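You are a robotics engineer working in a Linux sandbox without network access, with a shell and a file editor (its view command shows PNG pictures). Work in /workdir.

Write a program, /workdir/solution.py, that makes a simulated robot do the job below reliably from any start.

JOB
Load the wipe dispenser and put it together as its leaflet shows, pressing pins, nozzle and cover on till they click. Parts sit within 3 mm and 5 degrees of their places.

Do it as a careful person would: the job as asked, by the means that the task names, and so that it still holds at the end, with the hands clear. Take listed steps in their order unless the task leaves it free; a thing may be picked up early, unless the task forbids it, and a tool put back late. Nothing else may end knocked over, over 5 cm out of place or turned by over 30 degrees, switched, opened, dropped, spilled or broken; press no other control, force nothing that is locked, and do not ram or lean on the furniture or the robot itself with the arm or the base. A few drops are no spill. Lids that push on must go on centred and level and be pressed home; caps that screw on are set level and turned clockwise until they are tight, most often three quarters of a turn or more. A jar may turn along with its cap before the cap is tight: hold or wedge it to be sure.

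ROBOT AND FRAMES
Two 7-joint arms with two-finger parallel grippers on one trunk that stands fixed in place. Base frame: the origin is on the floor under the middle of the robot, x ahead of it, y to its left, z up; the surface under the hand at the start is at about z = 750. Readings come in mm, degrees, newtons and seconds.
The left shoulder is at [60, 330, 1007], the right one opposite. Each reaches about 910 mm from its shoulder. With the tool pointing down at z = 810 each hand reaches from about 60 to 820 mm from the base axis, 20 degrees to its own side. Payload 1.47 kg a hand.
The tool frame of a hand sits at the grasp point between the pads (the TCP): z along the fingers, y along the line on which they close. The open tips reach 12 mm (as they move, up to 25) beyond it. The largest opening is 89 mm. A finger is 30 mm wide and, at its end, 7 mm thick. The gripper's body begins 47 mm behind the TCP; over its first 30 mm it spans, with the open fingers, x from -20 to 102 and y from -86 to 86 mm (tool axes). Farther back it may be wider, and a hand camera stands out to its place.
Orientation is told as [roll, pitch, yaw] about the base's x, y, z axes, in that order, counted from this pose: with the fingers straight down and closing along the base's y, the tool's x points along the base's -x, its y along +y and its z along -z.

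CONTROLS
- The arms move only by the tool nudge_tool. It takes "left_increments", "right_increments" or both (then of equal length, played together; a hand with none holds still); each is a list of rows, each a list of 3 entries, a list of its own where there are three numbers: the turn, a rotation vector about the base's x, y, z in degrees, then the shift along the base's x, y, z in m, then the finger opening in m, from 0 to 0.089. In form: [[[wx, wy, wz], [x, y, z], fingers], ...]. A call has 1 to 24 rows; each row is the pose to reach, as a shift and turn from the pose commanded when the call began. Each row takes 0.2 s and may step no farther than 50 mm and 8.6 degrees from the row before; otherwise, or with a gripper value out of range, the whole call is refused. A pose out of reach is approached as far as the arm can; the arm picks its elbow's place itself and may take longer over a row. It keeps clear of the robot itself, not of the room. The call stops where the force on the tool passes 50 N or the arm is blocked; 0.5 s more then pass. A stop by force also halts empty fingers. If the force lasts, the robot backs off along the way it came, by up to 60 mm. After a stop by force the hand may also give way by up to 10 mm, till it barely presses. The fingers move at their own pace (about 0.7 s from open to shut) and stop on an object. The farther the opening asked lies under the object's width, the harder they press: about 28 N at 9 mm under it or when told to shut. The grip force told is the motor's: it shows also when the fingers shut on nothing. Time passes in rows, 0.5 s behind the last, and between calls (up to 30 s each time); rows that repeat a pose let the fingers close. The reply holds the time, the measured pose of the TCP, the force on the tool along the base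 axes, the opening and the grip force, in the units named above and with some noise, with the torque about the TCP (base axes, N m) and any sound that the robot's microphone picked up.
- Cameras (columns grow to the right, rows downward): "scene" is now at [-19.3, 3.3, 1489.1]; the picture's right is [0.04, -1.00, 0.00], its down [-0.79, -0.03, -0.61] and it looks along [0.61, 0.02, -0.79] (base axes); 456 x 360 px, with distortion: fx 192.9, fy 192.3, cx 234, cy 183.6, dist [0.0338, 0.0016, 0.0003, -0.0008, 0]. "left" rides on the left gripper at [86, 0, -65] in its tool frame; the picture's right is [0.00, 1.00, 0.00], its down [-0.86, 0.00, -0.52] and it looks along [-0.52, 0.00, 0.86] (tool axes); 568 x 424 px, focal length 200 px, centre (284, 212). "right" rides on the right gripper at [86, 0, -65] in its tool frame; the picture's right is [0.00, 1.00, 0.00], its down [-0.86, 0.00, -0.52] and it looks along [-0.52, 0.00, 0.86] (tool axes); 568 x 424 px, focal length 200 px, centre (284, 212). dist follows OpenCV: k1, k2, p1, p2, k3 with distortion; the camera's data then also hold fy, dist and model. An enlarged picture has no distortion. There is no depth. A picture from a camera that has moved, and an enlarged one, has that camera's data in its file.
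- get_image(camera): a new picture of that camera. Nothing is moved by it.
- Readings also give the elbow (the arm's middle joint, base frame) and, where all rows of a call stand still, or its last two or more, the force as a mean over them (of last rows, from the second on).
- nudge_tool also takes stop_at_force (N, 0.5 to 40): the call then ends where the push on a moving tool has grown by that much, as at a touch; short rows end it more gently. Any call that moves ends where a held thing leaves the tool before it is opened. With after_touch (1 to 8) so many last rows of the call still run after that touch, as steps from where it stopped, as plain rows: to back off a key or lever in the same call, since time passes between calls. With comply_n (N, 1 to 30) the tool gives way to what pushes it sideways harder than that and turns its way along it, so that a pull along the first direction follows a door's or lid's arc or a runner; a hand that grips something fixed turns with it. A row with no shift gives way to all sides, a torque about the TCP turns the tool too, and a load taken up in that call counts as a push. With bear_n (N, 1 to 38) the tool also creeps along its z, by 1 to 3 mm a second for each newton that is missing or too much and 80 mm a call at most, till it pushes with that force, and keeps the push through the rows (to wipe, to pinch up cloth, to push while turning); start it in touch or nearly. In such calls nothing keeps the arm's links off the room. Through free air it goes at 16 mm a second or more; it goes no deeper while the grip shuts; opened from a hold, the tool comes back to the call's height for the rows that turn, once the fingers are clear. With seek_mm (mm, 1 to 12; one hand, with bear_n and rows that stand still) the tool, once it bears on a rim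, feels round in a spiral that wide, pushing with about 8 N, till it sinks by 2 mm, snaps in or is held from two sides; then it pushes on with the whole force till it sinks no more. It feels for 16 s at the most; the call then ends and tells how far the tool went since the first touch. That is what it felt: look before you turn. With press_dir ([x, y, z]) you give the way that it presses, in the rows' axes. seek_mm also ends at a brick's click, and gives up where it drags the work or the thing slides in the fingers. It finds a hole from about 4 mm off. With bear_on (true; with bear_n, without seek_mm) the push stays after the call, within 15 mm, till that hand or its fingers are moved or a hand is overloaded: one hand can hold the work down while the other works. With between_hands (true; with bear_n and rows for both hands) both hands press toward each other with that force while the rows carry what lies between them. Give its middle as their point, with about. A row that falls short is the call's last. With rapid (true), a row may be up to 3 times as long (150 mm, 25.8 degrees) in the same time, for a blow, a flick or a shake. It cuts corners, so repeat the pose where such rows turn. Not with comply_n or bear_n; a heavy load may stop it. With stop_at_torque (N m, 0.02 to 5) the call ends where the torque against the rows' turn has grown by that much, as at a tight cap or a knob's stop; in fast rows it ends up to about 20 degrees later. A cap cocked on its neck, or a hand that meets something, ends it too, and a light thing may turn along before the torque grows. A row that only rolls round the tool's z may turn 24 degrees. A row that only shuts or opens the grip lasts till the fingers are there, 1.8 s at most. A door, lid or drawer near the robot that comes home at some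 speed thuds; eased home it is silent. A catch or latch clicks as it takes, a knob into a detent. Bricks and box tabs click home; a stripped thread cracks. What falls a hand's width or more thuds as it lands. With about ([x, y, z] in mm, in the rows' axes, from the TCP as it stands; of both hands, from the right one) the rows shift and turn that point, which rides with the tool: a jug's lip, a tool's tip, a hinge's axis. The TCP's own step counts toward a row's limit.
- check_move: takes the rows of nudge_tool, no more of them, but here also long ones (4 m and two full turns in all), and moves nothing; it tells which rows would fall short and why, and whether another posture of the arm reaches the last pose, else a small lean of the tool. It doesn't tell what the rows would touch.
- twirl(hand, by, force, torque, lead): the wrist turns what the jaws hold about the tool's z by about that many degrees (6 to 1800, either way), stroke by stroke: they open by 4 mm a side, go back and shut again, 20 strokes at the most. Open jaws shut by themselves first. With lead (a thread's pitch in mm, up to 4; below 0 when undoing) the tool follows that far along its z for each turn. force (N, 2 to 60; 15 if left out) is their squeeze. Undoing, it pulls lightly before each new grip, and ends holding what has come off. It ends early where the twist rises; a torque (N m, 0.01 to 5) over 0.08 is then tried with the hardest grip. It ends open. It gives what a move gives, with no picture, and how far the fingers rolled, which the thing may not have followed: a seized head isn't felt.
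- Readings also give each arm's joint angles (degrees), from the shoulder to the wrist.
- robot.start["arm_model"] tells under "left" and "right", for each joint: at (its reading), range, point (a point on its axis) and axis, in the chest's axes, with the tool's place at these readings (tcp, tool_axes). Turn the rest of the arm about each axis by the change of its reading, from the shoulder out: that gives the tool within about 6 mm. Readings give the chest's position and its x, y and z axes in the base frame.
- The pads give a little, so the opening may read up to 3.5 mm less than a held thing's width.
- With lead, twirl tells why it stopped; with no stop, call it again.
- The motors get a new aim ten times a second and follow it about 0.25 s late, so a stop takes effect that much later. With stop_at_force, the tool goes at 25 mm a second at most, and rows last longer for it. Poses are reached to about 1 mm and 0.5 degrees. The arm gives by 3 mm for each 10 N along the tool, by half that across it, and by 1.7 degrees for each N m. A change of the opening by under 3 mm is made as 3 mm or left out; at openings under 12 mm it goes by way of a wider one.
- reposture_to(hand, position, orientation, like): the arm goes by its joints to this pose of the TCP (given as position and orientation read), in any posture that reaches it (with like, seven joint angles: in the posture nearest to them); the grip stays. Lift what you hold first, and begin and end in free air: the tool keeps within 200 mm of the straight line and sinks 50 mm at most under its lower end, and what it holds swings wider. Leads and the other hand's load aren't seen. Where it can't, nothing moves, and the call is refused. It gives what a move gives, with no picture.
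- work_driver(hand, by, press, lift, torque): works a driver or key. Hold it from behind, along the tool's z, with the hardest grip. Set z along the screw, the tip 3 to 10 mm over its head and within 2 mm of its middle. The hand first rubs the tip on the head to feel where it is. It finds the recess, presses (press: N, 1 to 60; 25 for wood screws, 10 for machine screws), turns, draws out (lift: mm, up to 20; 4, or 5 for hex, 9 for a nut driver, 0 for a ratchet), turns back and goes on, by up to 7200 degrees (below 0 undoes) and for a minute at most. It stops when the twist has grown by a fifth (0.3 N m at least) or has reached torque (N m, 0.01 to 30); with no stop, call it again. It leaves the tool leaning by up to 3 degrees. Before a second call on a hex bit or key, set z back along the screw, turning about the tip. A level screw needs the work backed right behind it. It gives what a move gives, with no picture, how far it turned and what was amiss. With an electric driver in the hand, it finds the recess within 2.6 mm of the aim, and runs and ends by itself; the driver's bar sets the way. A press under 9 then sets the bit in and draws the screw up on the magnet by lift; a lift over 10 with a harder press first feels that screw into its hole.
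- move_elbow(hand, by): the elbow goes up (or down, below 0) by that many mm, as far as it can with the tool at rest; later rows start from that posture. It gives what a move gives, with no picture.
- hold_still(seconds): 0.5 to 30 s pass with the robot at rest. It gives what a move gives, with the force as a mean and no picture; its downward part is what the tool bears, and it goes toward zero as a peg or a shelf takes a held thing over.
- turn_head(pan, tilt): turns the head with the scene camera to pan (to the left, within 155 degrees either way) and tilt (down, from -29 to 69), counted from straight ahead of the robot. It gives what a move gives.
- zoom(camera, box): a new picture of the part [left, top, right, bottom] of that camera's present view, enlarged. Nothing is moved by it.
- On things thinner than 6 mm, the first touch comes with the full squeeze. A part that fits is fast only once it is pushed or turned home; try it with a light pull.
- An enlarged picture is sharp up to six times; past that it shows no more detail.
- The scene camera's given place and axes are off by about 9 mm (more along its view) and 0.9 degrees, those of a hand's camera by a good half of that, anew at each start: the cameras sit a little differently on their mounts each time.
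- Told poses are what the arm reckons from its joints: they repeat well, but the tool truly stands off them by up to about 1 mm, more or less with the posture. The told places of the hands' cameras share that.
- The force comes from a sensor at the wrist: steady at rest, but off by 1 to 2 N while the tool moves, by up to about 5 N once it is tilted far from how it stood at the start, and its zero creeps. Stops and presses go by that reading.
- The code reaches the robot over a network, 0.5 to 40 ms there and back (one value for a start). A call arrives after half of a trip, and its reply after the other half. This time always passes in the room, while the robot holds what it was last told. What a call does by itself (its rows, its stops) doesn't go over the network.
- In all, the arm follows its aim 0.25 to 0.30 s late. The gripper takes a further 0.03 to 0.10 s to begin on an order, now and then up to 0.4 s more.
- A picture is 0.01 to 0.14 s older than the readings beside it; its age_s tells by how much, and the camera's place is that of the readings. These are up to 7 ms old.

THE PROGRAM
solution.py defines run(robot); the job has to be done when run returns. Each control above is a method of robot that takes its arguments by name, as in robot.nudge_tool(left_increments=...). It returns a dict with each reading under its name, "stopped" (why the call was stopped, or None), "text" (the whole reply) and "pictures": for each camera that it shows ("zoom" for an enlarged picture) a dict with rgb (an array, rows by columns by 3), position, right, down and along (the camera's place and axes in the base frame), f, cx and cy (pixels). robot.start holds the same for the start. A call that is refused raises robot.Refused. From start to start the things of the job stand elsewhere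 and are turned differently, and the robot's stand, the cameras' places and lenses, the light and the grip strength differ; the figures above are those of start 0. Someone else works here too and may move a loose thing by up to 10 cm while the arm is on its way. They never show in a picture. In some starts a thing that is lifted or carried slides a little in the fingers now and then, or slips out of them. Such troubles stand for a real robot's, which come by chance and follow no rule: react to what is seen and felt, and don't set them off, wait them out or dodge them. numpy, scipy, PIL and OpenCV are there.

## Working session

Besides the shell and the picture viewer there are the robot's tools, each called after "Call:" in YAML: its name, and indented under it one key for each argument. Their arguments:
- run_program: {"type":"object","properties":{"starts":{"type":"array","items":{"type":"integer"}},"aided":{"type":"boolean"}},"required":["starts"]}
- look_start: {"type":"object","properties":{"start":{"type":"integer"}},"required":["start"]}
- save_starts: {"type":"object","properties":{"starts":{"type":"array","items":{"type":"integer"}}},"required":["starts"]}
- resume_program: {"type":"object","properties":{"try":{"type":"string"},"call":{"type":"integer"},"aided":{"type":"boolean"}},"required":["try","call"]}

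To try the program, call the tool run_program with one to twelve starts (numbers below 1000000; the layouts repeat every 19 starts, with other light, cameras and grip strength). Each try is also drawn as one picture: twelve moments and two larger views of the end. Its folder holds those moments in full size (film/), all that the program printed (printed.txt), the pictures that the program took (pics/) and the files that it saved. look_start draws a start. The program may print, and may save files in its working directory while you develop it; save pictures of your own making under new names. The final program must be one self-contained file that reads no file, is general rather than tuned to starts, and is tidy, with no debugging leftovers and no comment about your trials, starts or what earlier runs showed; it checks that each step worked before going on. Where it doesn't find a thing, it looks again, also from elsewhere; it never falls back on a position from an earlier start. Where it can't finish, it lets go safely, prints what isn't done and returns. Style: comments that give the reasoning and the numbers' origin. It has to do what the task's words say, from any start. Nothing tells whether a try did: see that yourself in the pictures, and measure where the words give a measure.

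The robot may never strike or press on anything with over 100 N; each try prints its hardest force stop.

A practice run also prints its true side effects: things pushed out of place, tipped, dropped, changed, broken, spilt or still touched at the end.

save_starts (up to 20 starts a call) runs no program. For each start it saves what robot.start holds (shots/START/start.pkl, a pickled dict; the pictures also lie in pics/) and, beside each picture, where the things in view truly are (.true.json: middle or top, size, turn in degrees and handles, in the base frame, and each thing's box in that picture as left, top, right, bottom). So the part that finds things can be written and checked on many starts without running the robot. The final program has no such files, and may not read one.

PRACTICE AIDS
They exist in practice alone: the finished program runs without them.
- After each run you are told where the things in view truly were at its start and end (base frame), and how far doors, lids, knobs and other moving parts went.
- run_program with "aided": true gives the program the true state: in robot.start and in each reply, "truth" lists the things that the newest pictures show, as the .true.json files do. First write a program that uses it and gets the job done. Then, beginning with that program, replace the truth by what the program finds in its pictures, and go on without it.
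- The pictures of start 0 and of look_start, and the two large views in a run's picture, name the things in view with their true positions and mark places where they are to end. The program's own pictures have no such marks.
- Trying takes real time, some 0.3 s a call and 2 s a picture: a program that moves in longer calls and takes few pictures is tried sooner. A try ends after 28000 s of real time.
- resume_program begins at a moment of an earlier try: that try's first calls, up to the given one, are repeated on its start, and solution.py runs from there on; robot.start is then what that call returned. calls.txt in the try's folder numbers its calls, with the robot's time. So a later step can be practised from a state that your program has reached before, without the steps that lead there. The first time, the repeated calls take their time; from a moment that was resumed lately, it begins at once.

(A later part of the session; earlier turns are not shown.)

```bash
cd /workdir && cat src/c_vision.py src/d_arm.py
```

```text
# ---------------------------------------------------------------- pictures and model fits

PICTURE = np.array([568, 424])
MOUNT = pose((86, 0, -65), roll=-31.15, yaw=90)  # a hand camera (right, down, along) as told
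SHADE = 0.35  # weight of brightness beside tint: shadows change the former, hardly the latter


def colours(rgb):
    """Per pixel (log R/G, log B/G, weighted log brightness); +4 calms the grain in the dark."""
    x = rgb.astype(np.float32) + 4
    return np.dstack([np.log(x[..., 0] / x[..., 1]), np.log(x[..., 2] / x[..., 1]),
                      SHADE * np.log(x.mean(2))])


def pick_pixels(image, uv):
    """Interpolated values at picture coordinates, which count from the picture's corner."""
    uv = (uv - 0.5).astype(np.float32)
    return cv2.remap(image, uv[..., 0], uv[..., 1], cv2.INTER_LINEAR,
                     borderMode=cv2.BORDER_REPLICATE)


class Shot:
    """One picture of a hand camera; `screens` are the (shape, pose) pairs that may hide things.

    The camera's place is reckoned from the told tool pose, so that what is measured in
    the picture shares the small errors of the poses to which the arm is then sent."""

    def __init__(self, picture, arm, screens=()):
        self.rgb = cv2.GaussianBlur(picture['rgb'].astype(np.float32), (0, 0), 0.7)
        self.f, self.centre = picture['f'], np.array([picture['cx'], picture['cy']])
        self.arm, self.tool, self.screens = arm, arm.tool, list(screens)

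    @property
    def camera(self):
        return self.tool @ self.arm.mount

    @cached_property
    def colours(self):
        return colours(self.rgb)

    def project(self, points):
        local = apply(inverse(self.camera), points)
        depth = np.maximum(local[..., 2], 1.0)
        return self.centre + self.f * local[..., :2] / depth[..., None], depth

    def inside(self, uv, border=4):
        return ((uv > border) & (uv < np.array(self.rgb.shape[1::-1]) - border)).all(-1)

    def hidden(self, points, others=(), grow=1.0):
        out = np.zeros(len(points), bool)
        for shape, T in [*self.screens, *others]:
            out |= shape.crossing(T, self.camera[:3, 3], points, grow) < 1
        return out


class Edges:
    """The edges that a shape at a pose should show in a shot: its outline and its rims."""

    def __init__(self, shot, shape, T, others=()):
        self.shot, self.shape = shot, shape
        p, t, length, n0, n1, rim = shape.samples
        eye = shot.camera[:3, 3]
        sight = apply(inverse(T), eye) - p
        f0, f1 = (n0 * sight).sum(1), (n1 * sight).sum(1)
        keep = np.flatnonzero(np.where(rim, f0 > 0.2 * np.linalg.norm(sight, axis=1), f0 * f1 < 0))
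        keep = keep[shot.inside(shot.project(apply(T, p[keep]))[0])]
        world = apply(T, p[keep])
        own = shape.crossing(T, eye, world, -0.1)
        keep = keep[np.where(rim[keep], own > 1, np.isinf(own)) & ~shot.hidden(world, others)]
        self.local, self.rim, self.length = p[keep] @ shape.strain, rim[keep], length[keep]
        self.world = apply(T, self.local)
        self.uv, depth = shot.project(self.world)
        self.scale = shot.f / depth  # pixels per mm
        way = shot.project(apply(T, self.local + 0.5 * t[keep]))[0] - self.uv
        self.length = self.length * np.linalg.norm(way, axis=1) / (0.5 * self.scale)
        normal = way[:, ::-1] * (1, -1) / (np.linalg.norm(way, axis=1, keepdims=True) + 1e-9)
        outward = np.abs(f1[keep, None]) * n0[keep] + np.abs(f0[keep, None]) * n1[keep]
        outward /= np.linalg.norm(outward, axis=1, keepdims=True) + 1e-9
        out = shot.project(apply(T, self.local + 0.5 * outward))[0] - self.uv
        self.normal = normal * np.where((normal * out).sum(1) < 0, -1, 1)[:, None]

    def strength(self, inner, outer):
        """How much a step from colour inner to outer looks like one of these edges.

        An outline has the part's tint on its inner side; a rim is any step in brightness."""
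        rim = self.rim.reshape((-1,) + (1,) * (inner.ndim - 2))
        off_in, off_out = (np.linalg.norm(c[..., :2] - self.shape.tint, axis=-1) for c in (inner, outer))
        slack = 0.12 + 0.4 * norm(self.shape.tint)
        gate = np.clip(2 - off_in / slack, 0.1, 1) * np.clip(1 + (off_out - off_in) / 0.08, 0.1, 1)
        step = np.linalg.norm(outer - inner, axis=-1)
        return np.where(rim, step, step * gate)

    def search(self, reach):
        """For each sample the way (pixels along its normal) to the edge, and that edge's strength."""
        wide = np.maximum(reach * self.scale, 2.0)
        steps = np.arange(-int(wide.max()) - 4, int(wide.max()) + 5, dtype=float)
        uv = self.uv[:, None] + steps[:, None] * self.normal[:, None]
        aside = 1.2 * self.normal[:, None, ::-1] * (1, -1)
        rgb = sum(pick_pixels(self.shot.rgb, uv + k * aside) for k in (-1, 0, 1)) / 3
        c = colours(rgb)
        strength = self.strength(c[:, :-4], c[:, 4:])
        place = steps[2:-2]
        best = np.argmax(np.sqrt(strength) * np.exp(-0.5 * (place / wide[:, None]) ** 2)
                         * (np.abs(place) <= wide[:, None]), 1)
        # Logarithms draw a blurred edge toward its dark side, so its exact place is
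        # taken from the plain colour step, by a parabola through the steepest slope.
        rows = np.arange(len(best))
        way = rgb[rows, best + 4] - rgb[rows, best]
        slope = np.einsum('ijk,ik->ij', rgb[:, 3:-1] - rgb[:, 1:-3], way)
        near = np.clip(best[:, None] + np.arange(-1, 2), 1, len(place) - 2)
        peak = near[rows, np.argmax(slope[rows[:, None], near], 1)]
        a, b, d = (slope[rows, peak + k] for k in (-1, 0, 1))
        fine = np.clip(0.5 * (a - d) / np.minimum(a - 2 * b + d, -1e-6), -1, 1)
        return place[peak] + fine, strength[rows, best]

    def sensitivity(self, origin):
        """Pixels along the normals per mm of shift and per degree of turn about origin."""
        R = self.shot.camera[:3, :3]
        ray = (self.uv - self.shot.centre) / self.shot.f
        push = (np.column_stack([self.normal, -(self.normal * ray).sum(1)]) @ R.T) * self.scale[:, None]
        return np.hstack([push, np.radians(np.cross(self.world - origin, push))])

    def best_shift(self, reach):
        """The shift across the view, up to reach, that lays the most samples on edges."""
        scale = float(np.median(self.scale))
        stride = max(scale * reach / 14, 1.0)
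        soft = cv2.GaussianBlur(self.shot.colours, (0, 0), 0.7 * stride)
        line = np.arange(-reach * scale, reach * scale + 1, stride)
        grid = np.stack(np.meshgrid(line, line), -1).reshape(-1, 2)
        uv, step = self.uv[:, None] + grid, (1 + stride) * self.normal[:, None]
        strength = self.strength(pick_pixels(soft, uv - step), pick_pixels(soft, uv + step))
        best = grid[np.argmax(self.length @ np.sqrt(np.minimum(strength, 0.4)))]
        return self.shot.camera[:3, :2] @ best / scale


EDGE_MIN = 0.035  # colour steps under this are grain or the pattern of the wood
FREE = (30, 30, 30, 30, 30, 30)  # how far a pose may be off: mm along, degrees about x, y, z


def weigh(edges, gap, strength, reach):
    """Weights that mute faint edges and those much farther off than the search expects.

    Neighbouring samples err alike, so a quarter span of edge counts as one measurement."""
    tolerance = np.maximum(0.35 * reach * edges.scale, 0.7)
    return (4 * edges.length / edges.shape.span * np.clip(strength / EDGE_MIN - 0.7, 0, 1)
            / (1 + (gap / tolerance) ** 2) ** 2 / tolerance ** 2)


def fit(shape, T, shots, slack=FREE, others=(), reach=3.0, shift=0.0, axes=np.eye(3)):
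    """Moves the pose T till the shape's edges lie on those in the shots.

    slack tells, along and about `axes`, how far T may be off; reach is the first search
    width at the edges, after a coarse shift of up to `shift`. Returns the pose and the
    share of the visible edges that then lie on a real one."""
    first = T
    frame = np.kron(np.eye(2), axes)
    prior = frame @ np.diag(1 / np.square(np.array(slack, float))) @ frame.T
    if shift:
        edges = Edges(shots[0], shape, T, others)
        if len(edges.uv) < 8:
            return T, 0.0
        way = edges.best_shift(shift)
        sight = apply(T, shape.middle) - shots[0].camera[:3, 3]
        if slack[2] < 3 and axes[2, 2] > 0.99:  # a thing of known height slides along the view
            way -= sight * way[2] / sight[2]
        first = T = moved(T, way)
    for width in np.geomspace(reach, 0.6, 8):
        origin = apply(T, shape.middle)
        gone = np.r_[origin - apply(first, shape.middle), offset(first, T)[1]]
        H, g = prior.copy(), -prior @ gone
        if shape.round:  # its spin can't be seen
            H[3:, 3:] += 10 * np.outer(T[:3, 2], T[:3, 2])
        for shot in shots:
            edges = Edges(shot, shape, T, others)
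            if len(edges.uv) >= 8:
                gap, strength = edges.search(width)
                J, w = edges.sensitivity(origin), weigh(edges, gap, strength, width)
                H += J.T @ (w[:, None] * J)
                g += J.T @ (w * gap)
        step = np.linalg.solve(H, g)
        T = moved(T, turn=step[3:])
        T[:3, 3] += origin + step[:3] - apply(T, shape.middle)
    return T, min(support(shape, T, shot, others) for shot in shots)


def support(shape, T, shot, others=()):
    """The share of the shape's visible edges that the shot shows within 0.5 mm (or 1 pixel)."""
    edges = Edges(shot, shape, T, others)
    if edges.length.sum() < 1.2 * shape.span:  # too little of it is in sight to tell
        return 0.0
    gap, strength = edges.search(0.9)
    good = (np.abs(gap) < np.maximum(0.5 * edges.scale, 1.0)) & (strength > EDGE_MIN)
    return float(edges.length[good].sum() / edges.length.sum())


def calibrate(arm, views):
    """Finds how the camera sits on its mount from (shot, pose of the case fitted in it) pairs.

    With the right mount all views agree on one upright pose of the case. Returns that pose
    and the remaining scatter in mm."""
    marks = []
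    for shot, T in views:
        edges = Edges(shot, CASE, T)
        gap, strength = edges.search(0.6)
        marks.append((shot, edges, edges.uv + gap[:, None] * edges.normal,
                      np.sqrt(weigh(edges, gap, strength, 0.6))))
    start = arm.mount
    mean = np.mean([T[:3, 3] for _, T in views], 0)
    yaw = heading(views[0][1][:3, 0])

    def misses(x):
        arm.mount = start @ moved(np.eye(4), x[:3], x[3:6])
        case = pose(mean + x[6:9], yaw=yaw + x[9])
        return np.concatenate([w * ((shot.project(apply(case, e.local))[0] - uv) * e.normal).sum(1)
                               for shot, e, uv, w in marks] + [x[:3] / 10, x[3:6]])

    x = np.zeros(10)
    for _ in range(4):
        r = misses(x)
        J = np.transpose([(misses(x + 1e-3 * d) - r) / 1e-3 for d in np.eye(10)])
        x -= np.linalg.lstsq(J, r, rcond=None)[0]
    r = misses(x)
    scatter = np.sqrt(r @ r / sum((w * e.scale) @ (w * e.scale) for _, e, _, w in marks))
    return pose(mean + x[6:9], yaw=yaw + x[9]), float(scatter)


# ---------------------------------------------------------------- arms

class Chain:
    """An arm's joints, for planning. Plans keep the third joint at 0, and so the elbow up."""

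    EASY = np.array([20.0, 10, 0, 100, 0, 70, 0])
    # Inside these the arm keeps off the head, is not stretched, and has its wrist bent.
    # Near the last joint's end (175) the robot would swing its elbow far out instead.
    LOW = np.array([-100, -100, -100, 35, -100, 15, -158])
    HIGH = np.array([57, 100, 100, 177, 100, 160, 158])

    def __init__(self, start, side):
        model = start['arm_model'][side]
        chest, self.tool = np.eye(4), np.eye(4)
        chest[:3] = np.transpose([*start['chest axes'], start['chest position']])
        self.tool[:3] = np.transpose([*model['tool_axes'], model['tcp']])
        self.tool = chest @ self.tool
        self.at, self.points = np.array(model['at']), apply(chest, model['point'])
        self.axes = np.array(model['axis']) @ chest[:3, :3].T
        self.axes /= np.linalg.norm(self.axes, axis=1, keepdims=True)
        self.skew = np.array([np.cross(np.eye(3), axis) for axis in self.axes])
        self.shoulder = self.points[0]

    def place(self, joints):
        """The tool's pose, and a point on each joint's axis with its direction."""
        a = np.radians(joints - self.at)[:, None, None]
        steps = np.tile(np.eye(4), (7, 1, 1))
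        steps[:, :3, :3] += np.sin(a) * self.skew + (1 - np.cos(a)) * self.skew @ self.skew
        steps[:, :3, 3] = self.points - np.einsum('ijk,ik->ij', steps[:, :3, :3], self.points)
        frames = np.array(list(itertools.accumulate(steps, np.matmul)))
        turned = [np.einsum('ijk,ik->ij', frames[:, :3, :3], v) for v in (self.points, self.axes)]
        return frames[-1] @ self.tool, turned[0] + frames[:, :3, 3], turned[1]

    def solve(self, T, near=None):
        """The joints that give the tool pose T, by damped Newton steps; None if there are none."""
        joints = self.EASY.copy() if near is None else np.array(near, float)
        free = [0, 1, 3, 4, 5, 6]
        if near is None:  # face the target, and roll the tool about right
            tool, _, axes = self.place(joints)
            joints[0] += axes[0, 2] * (heading(T[:3, 3] - self.shoulder)
                                       - heading(tool[:3, 3] - self.shoulder))
            tool, _, axes = self.place(joints)
            joints[6] = offset(tool, T)[1] @ axes[6]
        for _ in range(25):
            tool, points, axes = self.place(joints)
            shift, turn = offset(tool, T)
            if norm(shift) < 0.2 and norm(turn) < 0.1:
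                return (joints + 180) % 360 - 180 if near is None else joints
            J = np.vstack([np.cross(axes, tool[:3, 3] - points).T / 300, axes.T])[:, free]
            error = np.r_[np.degrees(shift / 300), turn]
            step = np.linalg.solve(J.T @ J + 1e-4 * np.eye(6), J.T @ error)
            joints[free] += step * min(1, 25 / np.abs(step).max())
            if joints[3] < 15:  # the elbow is straight, and still the arm is too short
                break
        return None

    def ease(self, joints):
        """Degrees that the joints stay inside their comfortable range; below 0 outside it."""
        return -1.0 if joints is None else np.minimum(joints - self.LOW, self.HIGH - joints).min()

    def links(self, joints):
        """Points along the forearm and the wrist."""
        points = self.place(joints)[1]
        return np.vstack([np.linspace(points[3], points[4], 7), np.linspace(points[4], points[6], 3)])


def line(A, B, step=40.0):
    """Poses from A (left out) to B, within a row's limits of 50 mm and 8.6 degrees."""
    shift, turn = offset(A, B)
    n = int(np.ceil(max(norm(shift) / step, norm(turn) / 8, 0.01)))
    return [moved(A, shift * k / n, turn * k / n) for k in range(1, n + 1)]


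class Arm:
    """Moves, readings and pictures of one arm. `aim` follows the pose that is commanded."""

    def __init__(self, robot, side):
        self.robot, self.side = robot, side
        self.chain = Chain(robot.start, side)
        self.focal = robot.start['pictures'][side]['f']
        self.mount = MOUNT
        self.held = None  # the part between the fingers
        self.note(robot.start)
        self.aim, self.order = self.tool, min(self.opening, 89)

    def note(self, reply):
        def reading(name):
            return reply.get(f'{self.side}_{name}')

        self.tool = pose(reading('position'), *reading('orientation')) @ DOWN
        self.force = np.array(reading('mean force') or reading('wrist_force'))
        self.opening, self.squeeze = reading('grip_width'), reading('gripper_force')
        self.joints = np.array(reading('joint angles'))
        self.stopped, self.text = reply['stopped'], reply['text']

    def play(self, poses, **options):
        """Moves through the poses. Returns False if the robot stopped on the way."""
        for first in range(0, len(poses), 22):  # 22 rows of 8 degrees stay under half a turn
            batch = poses[first:first + 22]
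            rows = [[turn.tolist(), (shift / 1000).tolist(), self.order / 1000]
                    for shift, turn in (offset(self.aim, T) for T in batch)]
            self.note(self.robot.nudge_tool(**{f'{self.side}_increments': rows}, **options))
            self.aim = self.tool if self.stopped else batch[-1]
            trace(self, len(rows), options)  #DEV
            if self.stopped:
                return False
        return True

    def follow(self, poses):
        """Moves through free air and comes to rest at the last pose."""
        if not self.play(poses + [poses[-1]] * 2):
            raise Retry(f'the {self.side} arm was stopped: {self.stopped}')
        # After a stop the commanded pose is known only to half a millimetre. Each move ends
        # with a scatter of that size, so a third of what is missing is put down to the aim.
        shift, turn = offset(self.aim, self.tool)
        if norm(shift) > 4 or norm(turn) > 2.5:
            self.aim = self.tool
            log(self.text)  #DEV
            raise Retry(f'the {self.side} arm fell short by {norm(shift):.0f} mm')
        self.aim = moved(self.aim, shift / 3, turn / 3)

    def glide(self, target, step=40.0):
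        self.follow(line(self.aim, target, step))

    def align(self, target, within):
        """Glides to target, and comes in anew while the tool ends more than `within` mm aside.

        The joints ignore very small steps, hence the detour."""
        self.glide(target)
        for _ in range(4):
            if norm(offset(self.tool, target)[0][:2]) <= within:
                break
            self.follow([moved(target, (1.5, 1.5, 1.5), (0.8, 0.8, 0.8))] * 2 + [target])

    def feel(self, shift, step, force=3.0):
        """Moves by shift in rows of `step` mm till something pushes back. True at a touch.

        The robot stops 0.25 s late and the arm is as stiff as 3 N/mm, so rows of 2 mm
        (10 mm/s) add some 7 N to the force."""
        return not self.play(line(self.aim, moved(self.aim, shift), step), stop_at_force=force)

    def grip(self, opening):
        self.order = float(np.clip(opening, 0, 89))
        self.play([self.aim] * 4)

    def swing(self, target, joints):
        """Goes to target by the joints. Unlike long runs of rows, over which the elbow wanders
        outward, this ends in the very posture that the planning assumes."""
        told = Rotation.from_matrix((target @ DOWN)[:3, :3]).as_euler('xyz', degrees=True)
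        try:
            self.note(self.robot.reposture_to(hand=self.side, position=target[:3, 3].tolist(),
                                              orientation=told.tolist(), like=joints.tolist()))
        except self.robot.Refused as refusal:
            raise Retry(f'the {self.side} arm finds no way: {refusal}') from refusal
        self.aim = self.tool if self.stopped else target
        trace(self, 0, 'reposture')  #DEV
        if self.stopped:
            raise Retry(f'the {self.side} arm was stopped: {self.stopped}')

    def solids(self):
        return [(fingers(round(self.opening)), self.tool), (PALM, self.tool)]

    def look(self, points=None, screens=()):
        """A picture, enlarged to just hold the points; six times is as sharp as it gets."""
        corner, size = np.zeros(2), PICTURE.astype(float)
        if points is not None:
            local = apply(inverse(self.tool @ self.mount), points)
            uv = PICTURE / 2 + self.focal * local[:, :2] / np.maximum(local[:, 2:], 1)
            low, high = np.clip([uv.min(0), uv.max(0)], 0, PICTURE)
            size = PICTURE * np.clip(max((high - low) / PICTURE), 1 / 6, 1)
            corner = np.clip((low + high - size) / 2, 0, PICTURE - size)
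        reply = self.robot.zoom(camera=self.side, box=[*corner.tolist(), *(corner + size).tolist()])
        shot = Shot(reply['pictures']['zoom'], self, [self.solids()[0], *screens])
        keep(shot, reply)  #DEV
        return shot
```

```bash
cd /workdir && cat src/e_scene.py src/f_find.py src/g_plan.py
```

```text
# ---------------------------------------------------------------- the scene and free ways

class Part:
    """A part of the kit. Its pose is told in the frame of its holder: the case once it is
    set in, an arm while it is carried, and the base frame (no holder) while it lies loose."""

    def __init__(self, shape, T):
        self.shape, self.local, self.holder = shape, T, None

    @property
    def pose(self):
        if self.holder is None:
            return self.local
        return (self.holder.tool if isinstance(self.holder, Arm) else self.holder.pose) @ self.local

    def put(self, T, holder=None):
        self.holder, self.local = holder, np.eye(4)
        self.local = inverse(self.pose) @ T

    @property
    def middle(self):
        return apply(self.pose, self.shape.middle)


def gap(points, solids, most):
    """The least distance from the points to the solids, up to `most`."""
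    low, high = points.min(0) - most, points.max(0) + most
    for shape, T in solids:
        middle = apply(T, shape.middle)
        if norm(np.clip(middle, low, high) - middle) < shape.span:
            most = min(most, shape.distance(T, points).min())
    return most


AMPLE = 15.0  # a gap that needs no more care


class Scene:
    """What is known of the room, and the poses and ways that are free in it."""

    def __init__(self, arms):
        self.arms, self.board, self.parts = arms, None, []

    def loose(self, shape=None):
        return [p for p in self.parts if p.holder is None and p.shape is (shape or p.shape)]

    def level(self, at):
        """The height of the board or table under a point."""
        inside = (np.abs(apply(inverse(self.board), at)[:2]) < BOARD.size[:2] / 2).all()
        return self.board[2, 3] - (0 if inside else BOARD_THICKNESS)

    def ground(self):
        if self.board is None:
            return [(TABLE, pose((0, 0, TABLE_TOP)))]
        return [(BOARD, self.board), (TABLE, raised(self.board, -BOARD_THICKNESS))]

    def things(self, but=()):
        """The parts that are not in a hand, and the fixtures on the board."""
        solids = [(p.shape, p.pose) for p in self.parts
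                  if p not in but and not isinstance(p.holder, Arm)]
        if self.board is not None:
            solids += [(RACK, self.board @ RACK_ON_BOARD), (STANDS, self.board)]
        return solids

    def walls(self, arm):
        """What stands around the board, and the robot's own shoulders and other hand."""
        solids = [(SHOULDER, pose(a.chain.shoulder)) for a in self.arms]
        solids += [s for a in self.arms if a is not arm for s in a.solids()]
        if self.board is not None:
            solids += [(LEAFLET, self.board @ LEAFLET_ON_BOARD), (CLUTTER, self.board)]
        return solids

    def room(self, arm, T, joints, opening, but=(), load=None, skim=False):
        """The free room around a hand at T, less what each of its parts should keep anyway.

        The fingers are modelled closely, and with `skim` they may come as near to the level
        ground as they like; palm and links (60 mm in radius) are known less well."""
        things, ground = self.things(but) + self.walls(arm), self.ground()
        tips = apply(T, finger_points(round(opening)))
        gaps = [gap(tips, things, AMPLE), gap(tips, ground, AMPLE) * (100 if skim else 1),
                gap(apply(T, PALM_POINTS), things + ground, AMPLE + 4) - 4,
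                gap(arm.chain.links(joints), things + ground, AMPLE + 62) - 62]
        if load is not None:
            gaps.append(gap(apply(T @ load.local, load.shape.skin), things + ground, AMPLE))
        return min(gaps)

    def room_at(self, arm, T):
        """The room for the arm as it is, with its load, at T; below 0 if T is hard to reach."""
        joints = arm.chain.solve(T)
        if arm.chain.ease(joints) < 0:
            return -1.0
        return self.room(arm, T, joints, arm.order, load=arm.held)

    def travel(self, arm, target):
        """Moves the arm to target: straight if that is short and free; else up and in as far
        as needed, across by the joints, and down. Low ways come first, as a part may slip."""
        chain, goal = arm.chain, arm.chain.solve(target)
        if goal is None:
            raise Retry(f'the {arm.side} arm cannot reach that far')

        def room(T, joints):
            return self.room(arm, T, joints, arm.order, load=arm.held)

        def leg(A, B, joints):
            """The room on a straight line, which need not be ampler than at its ends."""
            spare = AMPLE - min(room(A, joints), room(B, joints))
            return min(room(T, joints) for T in line(A, B, 20)) + spare

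        if np.abs(goal - arm.joints).max() < 30 and leg(arm.aim, target, goal) > AMPLE - 1:
            return arm.glide(target)
        best, most = None, 3.0
        for height, pull in ((110, 0), (150, 0), (190, 0), (170, 60), (220, 60), (220, 140),
                             (290, 140), (290, 220)):
            vias = []
            for T in (arm.aim, target):
                inward = (chain.shoulder - T[:3, 3]) * (1, 1, 0)
                inward *= np.clip(norm(inward) - 330, 0, pull) / norm(inward)
                vias.append(moved(T, inward + max(TABLE_TOP + height - T[2, 3], 0) * UP))
            first, last = chain.solve(vias[0], arm.joints), chain.solve(vias[1], goal)
            if first is None or last is None:
                continue
            steps = np.linspace(first, last, int(np.abs(last - first).max() / 5) + 6)
            least = min(leg(arm.aim, vias[0], first), leg(vias[1], target, last),
                        *(room(chain.place(q)[0], q) for q in steps))
            if least > most:
                best, most = (vias, last), least
            if least > AMPLE - 1:
                break
        if best is None:
            raise Retry(f'no free way for the {arm.side} arm')
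        (up, over), last = best
        if norm(offset(arm.aim, up)[0]) > 1:
            arm.glide(up)
        arm.swing(over, last)
        arm.glide(target)

    def settle(self, shape, T, way):
        """T slid along the unit vector `way` till the shape rests on what lies under it."""
        under = self.ground() + ([(STANDS, self.board)] if shape is PAD else [])
        T, points = moved(T, -30 * way), np.vstack([shape.samples[0], (0, 0, 0)])
        for _ in range(12):
            T = moved(T, way * gap(apply(T, points), under, 30))
        return T


def view_pose(point, distance, yaw, tilt):
    """The tool pose from which the camera sees point 12 degrees off the tool's axis, which is
    midway between the picture's edge and the fingers. At a tilt of 12 it looks straight down."""
    T = pose(pitch=tilt, yaw=yaw) @ DOWN
    T[:3, 3] = point - apply(T, MOUNT[:3, 3] + distance * pose(pitch=-12)[:3, 2])
    return T
# ---------------------------------------------------------------- finding parts

CELL = 2.0  # mm, of the map onto which pictures are laid


def grid(x, y):
    return np.stack(np.meshgrid(x, y, [0.0]), -1)[:, :, 0]


MAP = grid(np.arange(-500, 500, CELL), np.arange(-300, 300, CELL))
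# The faces by which a part is spotted from above: length, width, corner radius, height, the
# range of its log brightness over the wood's, and the least score. The steel plate mirrors:
# either it is bright, or it looks like the wood and its collar is dark.
FACES = {CASE: [(168, 84, 10, 55, -1.2, 1, 0.4)], LID: [(168, 84, 10, 12, 0, 2, 0.65)],
         REFILL: [(124, 56, 1, 16, 0.1, 2, 0.7)], PAD: [(127, 57, 1, 16, -1, 1, 0.7)],
         PLATE: [(124, 56, 6, 3, -1, 2, 0.55), (68, 24, 12, 12, -3, -0.35, 0.5)],
         COVER: [(48, 48, 24, 12, -0.55, 1, 0.6)], NOZZLE: [(38, 38, 19, 10, -1.5, 1, 0.45)],
         PIN: [(16, 16, 8, 8, -3, -0.15, 0.3)]}


@lru_cache(maxsize=None)
def stencil(length, width, radius, yaw):
    """A filter that gives the mean over a face less half the mean over a band round it."""
    cells = int((np.hypot(length, width) / 2 + 8) / CELL)
    side = np.arange(-cells, cells + 1) * CELL
    d = Block(length, width, -99, 99, radius).distance(apply(pose(yaw=-yaw), grid(side, side)))
    face, band = d < 0, (d > 2) & (d < 8)
    return (face / face.sum() - 0.5 * band / band.sum()).astype(np.float32)


def spots(shot, shape, board, known, margin):
    """Places and headings, best first, where the shape's colour fills a face of its size.

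    Searched are the board and `margin` mm around it, except where known things show."""
    for length, width, radius, height, dark, bright, least in FACES[shape]:
        points = apply(board, MAP + height * UP)
        uv = shot.project(points)[0]
        seen = shot.inside(uv) & (np.abs(MAP[..., :2]) < BOARD.size[:2] / 2 + margin).all(-1)
        if not seen.any():
            return
        colour = pick_pixels(shot.colours, uv)
        wood = np.median(colour[seen], 0)
        light = (colour[..., 2] - wood[2]) / SHADE
        # Glare and blur draw a tint toward the wood's, so only nearness to that counts against it.
        off, off_wood = (np.linalg.norm(colour[..., :2] - c, axis=-1) for c in (shape.tint, wood[:2]))
        mask = (seen & (off < 0.2 + 0.45 * norm(shape.tint)) & (off < 1.2 * off_wood)
                & (light > dark) & (light < bright))
        for other, T in [*shot.screens, *known]:
            mask[mask] = np.isinf(other.crossing(T, shot.camera[:3, 3], points[mask], 2.0))
        yaws = range(0, 180, 6) if length > width else [0]
        scores = np.array([cv2.filter2D(mask.astype(np.float32), -1, stencil(length, width, radius, yaw),
                                        borderType=cv2.BORDER_CONSTANT) for yaw in yaws])
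        best, turn = scores.max(0), np.take(yaws, scores.argmax(0))
        for _ in range(8):
            cell = np.unravel_index(best.argmax(), best.shape)
            if best[cell] < least:
                break
            yield points[cell], heading(board[:3, 0]) + turn[cell]
            best[np.linalg.norm(MAP - MAP[cell], axis=-1) < max(width, length / 2)] = 0


LEVEL = (30, 30, 0.5, 0.3, 0.3, 30)  # the slack of a thing that lies flat at a known height
TIPPED = (30, 30, 1.5, 15, 15, 30)


def locate(scene, shape, shot, at, yaw, others):
    """The best fitting of the ways in which a part may rest where the shot shows the point `at`.

    Returns its pose and the support. The rarer ways have to fit better by their handicap."""
    sight = at - shot.camera[:3, 3]
    sight /= norm(sight)
    if shape is PIN:  # it is spotted by its head
        ways = [(pose(pitch=90, yaw=a), LEVEL, 0) for a in range(0, 360, 30)]
        ways.append((pose(pitch=180), LEVEL, 0.1))
    else:
        ways = [(pose(yaw=yaw), LEVEL, 0)]
        local = apply(inverse(scene.board), at)[:2]
        for axis in np.flatnonzero(np.abs(local) > BOARD.size[:2] / 2 - 0.6 * shape.span):
            hinge = np.cross(UP, scene.board[:3, axis]) * np.sign(local[axis])  # the board's edge
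            ways += [(moved(ways[0][0], turn=tip * hinge), TIPPED, 0.05) for tip in (8, 22, 36)]
    results = []
    for A, slack, handicap in ways:
        T = moved(A, at - apply(A, shape.middle + 6 * (shape is PIN) * UP))
        T, share = fit(shape, scene.settle(shape, T, sight), [shot], slack, others, shift=7)
        if slack is TIPPED:
            T, share = fit(shape, scene.settle(shape, T, sight), [shot], slack, others)
        results.append((T, share - handicap))
    return max(results, key=lambda result: result[1])
# ---------------------------------------------------------------- grasps and plans

class Grasp:
    """A pinch across a part; `tool` is the tool's pose in the part's frame.

    end: the middle of the fingertips, along the part's x and over its origin.
    tilt: about the line on which they close.  twin: the hand is turned half round.
    play: how much wider than the part they stand on the way in.
    frame: the frame in which these are told, if not the part's own.
    final: the part can be set in with it; other grasps only serve to lay it down anew."""

    def __init__(self, width, shut, end, tilt, frame=np.eye(4), twin=False, play=16, cost=0.0, final=True):
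        self.tool = (frame @ pose((end[0], 0, end[1]), pitch=tilt) @ DOWN
                     @ pose((0, 0, -tip_reach(width)), yaw=180 * twin))
        self.width, self.shut, self.wide, self.final = width, shut, width + play, final
        self.cost = cost + (16 - play) / 4


@lru_cache(maxsize=None)
def grasps(shape):
    """The shape's grasps, cheapest first."""
    def upright(width, shut, low, leans, frames=(np.eye(4),), cost=0, final=True):
        """leans: pairs of a tilt, taken both ways, and how far the fingertips then move aside to
        stay in the case's cut-outs or on the part. Their lowest corner lies `low` over the origin."""
        return [Grasp(width, shut, (-aside, low + 15 * abs(np.sin(np.radians(tilt)))), tilt, frame,
                      play=play, cost=cost + abs(tilt) / 8 + abs(aside) / 9, final=final)
                for tilt, aside in sorted({(s * t, s * a) for t, a in leans for s in (1, -1)})
                for frame in frames for play in (16, 8)]

    slight, steep = ((0, 0), (10, 5)), ((0, 0), (15, 10), (25, 10))
    # Sponge, wipes and rubber are squeezed with a few newtons only, by aiming just under their width.
    if shape is PAD or shape is REFILL:
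        width, shut, low = (57, 51, 2.5) if shape is PAD else (56, 53, 4)
        found = upright(width, shut, low, slight)
        found += upright(width, shut, low, steep, [pose((x, 0, 0)) for x in (-30, 0, 30)], final=False)
    elif shape is PLATE:
        found = upright(24, 0, 4.5, (*slight, (20, 5)))
    elif shape is WINDOW:
        found = upright(4, 0, 46, slight)
    elif shape is LID:
        found = upright(48, 0, 13.5, steep, [pose(yaw=yaw) for yaw in range(0, 180, 15)])
    elif shape is NOZZLE:
        found = upright(38, 33, 9.5, steep)
    elif shape is COVER:
        found = upright(18, 0, 15.5, steep)
    else:
        # A pin lies with its x axis down, 8 mm over the ground. To go in, it is held by the head
        # with fingers that lean by 30 to 45 degrees, and so keep off both the ground and the lid.
        found = [Grasp(16, 0, end, tilt, play=play, cost=cost) for play in (16, 8)
                 for end, tilt, cost in (((-4.6, 15), -37, 0), ((-3.2, 15), -45, 0.5), ((-5.7, 15), -30, 1))]
        # Standing on its head, it is taken by the shank, at an angle that lets it be laid down.
        found += [Grasp(7.2, 0, end, tilt, twin=tilt < -135, play=play, cost=1, final=False)
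                  for play in (16, 8) for end, tilt in (((5, 3), -125), ((-1, 6), -145))]
        # Lying, it can also be taken from above: across the head or from end to end. Between
        # case and rack that takes leaning fingers, and the pin near one of their corners.
        leans = ((0, 0), (0, 10), (15, 4), (15, 12), (30, 7), (30, 13), (42, 8), (42, 13))
        for width, along, yaws, cost in ((16, 20.5, (0, 180), 0), (27, 13.5, (90, -90), 1),
                                         (18, 20.5, (22, -22, 158, -158), 5)):
            frames = [pose((8, 0, along), pitch=-90) @ pose(yaw=yaw) for yaw in yaws]
            found += upright(width, 0, 0.7, leans, frames, cost, final=False)
        shank = [pose((8, 0, -0.5), pitch=-90) @ pose(yaw=yaw) for yaw in (0, 180)]
        found += upright(7.2, 0, 0.7, [(0, 0)], shank, 2, final=False)
    return sorted(found, key=lambda grasp: grasp.cost)


def alike(shape, T):
    """The poses in which a part looks the same as at T. A round one that leans, or lies,
    gets one with its x axis pointing downhill."""
    if not shape.round:
        return [T, T @ pose(yaw=180)]
    spin = heading(-T[2, :2])
    lying = abs(T[2, 2]) < 0.3
    return [T @ pose(yaw=spin + step) for step in range(0, 1 if lying else 360, 15)]


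HOVER = 100  # from how far back along the tool a part is first looked at


class Planner:
    """Chooses among arms, grasps and the poses in which a part is alike."""

    def __init__(self, scene):
        self.scene = scene

    def best(self, arm, poses, openings, but=(), enough=6.0):
        """Of these tool poses the one with the most room and the easiest reach: (score, pose).

        The hand comes along its own axis and leaves straight up. None if no pose is free."""
        found, most = None, -np.inf
        solved = [(arm.chain.solve(T), T) for T in poses if T[2, 2] < -0.4]
        for joints, T in sorted(solved, key=lambda pair: -arm.chain.ease(pair[0])):
            bonus = min(arm.chain.ease(joints), 30) / 8
            if bonus < 0 or enough + bonus <= most:
                break
            room = min(self.scene.room(arm, T, joints, opening, but, skim=True) for opening in openings)
            if room < 0.5 or min(room, enough) + bonus <= most:
                continue
            way = [T @ pose((0, 0, -d)) for d in (12, 30, 60, HOVER)] + [raised(T, 25), raised(T, 60)]
            if min(arm.chain.ease(arm.chain.solve(way[k], joints)) for k in (3, 5)) < 0:
                continue
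            room = min(room, enough, *(self.scene.room(arm, W, joints, max(openings), but, skim=True)
                                       for W in way))
            if room >= 0.5 and room + bonus > most:
                found, most = (room + bonus, T), room + bonus
        return found

    def to_take(self, arm, part, grasp, T=None):
        poses = [A @ grasp.tool for A in alike(part.shape, part.pose if T is None else T)]
        return self.best(arm, poses, (grasp.wide, grasp.width), [part])

    def to_put(self, arm, part, tool, width, T):
        """How to let go of a part at T; `tool` is the tool's pose in the part's frame."""
        return self.best(arm, [A @ tool for A in alike(part.shape, T)], (width, width + 8), [part], 3.0)

    def choose(self, parts, goal, arms=None):
        """The best (part, arm, grasp, tool pose) to pick with: one that also brings the part to
        goal if there is any, else one to lay it down anew."""
        arms = arms or self.scene.arms
        puts = {}
        for direct in (True, False):
            found, most = None, -np.inf
            for grasp, arm, part in itertools.product(grasps(parts[0].shape), arms, parts):
                # The hand on the part's side of the board has the shorter way.
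                cost = grasp.cost + norm((part.middle - arm.chain.shoulder)[1]) / 300
                if (direct and not grasp.final) or 9.75 + 6.75 * direct - cost <= most:
                    continue
                if direct and (arm, grasp) not in puts:
                    puts[arm, grasp] = self.to_put(arm, part, grasp.tool, grasp.width, goal)
                put = puts[arm, grasp] if direct else (0,)
                take = put and 9.75 + put[0] - cost > most and self.to_take(arm, part, grasp)
                if take and take[0] + put[0] - cost > most:
                    found, most = (part, arm, grasp, take[1]), take[0] + put[0] - cost
            if found:
                return found
        raise Retry(f'the {parts[0].shape.name} cannot be grasped where it is')

    def stopover(self, arm, part, width, goal):
        """A tool pose at which to lay the held part on the board, so that it can be taken to goal
        from there; failing that, any free one."""
        scene, shape, tool = self.scene, part.shape, inverse(part.local)
        rest = pose(pitch=90) if shape is PIN else pose()
        if shape is PIN:  # spun so that the fingers stand level on either side
            tool = pose(yaw=-heading(tool[:2, 2])) @ tool
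        finals = [(a, g) for a in scene.arms for g in grasps(shape)[:12]
                  if g.final and g.wide == g.width + 16 and self.to_put(a, part, g.tool, g.width, goal)]
        margin = shape.span + 15
        places = grid(np.arange(-240, 241, 40), np.linspace(margin - 160, 160 - margin, 7)).reshape(-1, 3)
        places = sorted(apply(scene.board, places), key=lambda at: norm((at - part.middle)[:2]))
        spare = None
        for at in [at for at in places if gap(at[None] + 8 * UP, scene.things(), 200) > margin + 20][:14]:
            for yaw in range(0, 360 if shape is PIN else 180, 30 if shape is PIN or not shape.round else 180):
                T = pose(yaw=yaw) @ rest
                T = scene.settle(shape, moved(T, at + 10 * UP - apply(T, shape.middle)), -UP)
                # Fingers that reach under the part keep it that much off the ground.
                drop = max(at[2] + 0.3 - apply(T @ tool, finger_points(round(width + 8)))[:, 2].min(), 0)
                put = self.to_put(arm, part, tool, width, raised(T, drop))
                if put and any((self.to_take(a, part, g, T) or (0,))[0] > 7 for a, g in finals):
                    return put[1]
                spare = put[1] if put and spare is None else spare
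        if spare is None:
            raise Retry(f'there is no place to lay the {shape.name} down')
        return spare


# The leaflet's order, with each part's seat in the case's frame. Pad, refills and plate
# stack on the floor; the lid's ribs reach 6 mm, pins 16 mm and the nozzle's plug 8 mm down.
STEPS = [(PAD, pose((0, 0, CASE_FLOOR))), (REFILL, pose((0, 0, CASE_FLOOR + 10))),
         (REFILL, pose((0, 0, CASE_FLOOR + 26))), (PLATE, pose((0, 0, CASE_FLOOR + 42))),
         (WINDOW, pose((0, GROOVE, CASE_FLOOR))), (WINDOW, pose((0, -GROOVE, CASE_FLOOR))),
         (LID, pose((0, 0, CASE_TOP - 6))), *[(PIN, pose((*hole, LID_TOP - 16))) for hole in HOLES],
         (NOZZLE, pose((0, 0, COLLAR_TOP - 8))), (COVER, pose((0, 0, COLLAR_TOP)))]
# How far over its seat a part that clicks in is let go, before it is pressed home.
SHORT = {PIN: 10, NOZZLE: 3, COVER: 3}
```

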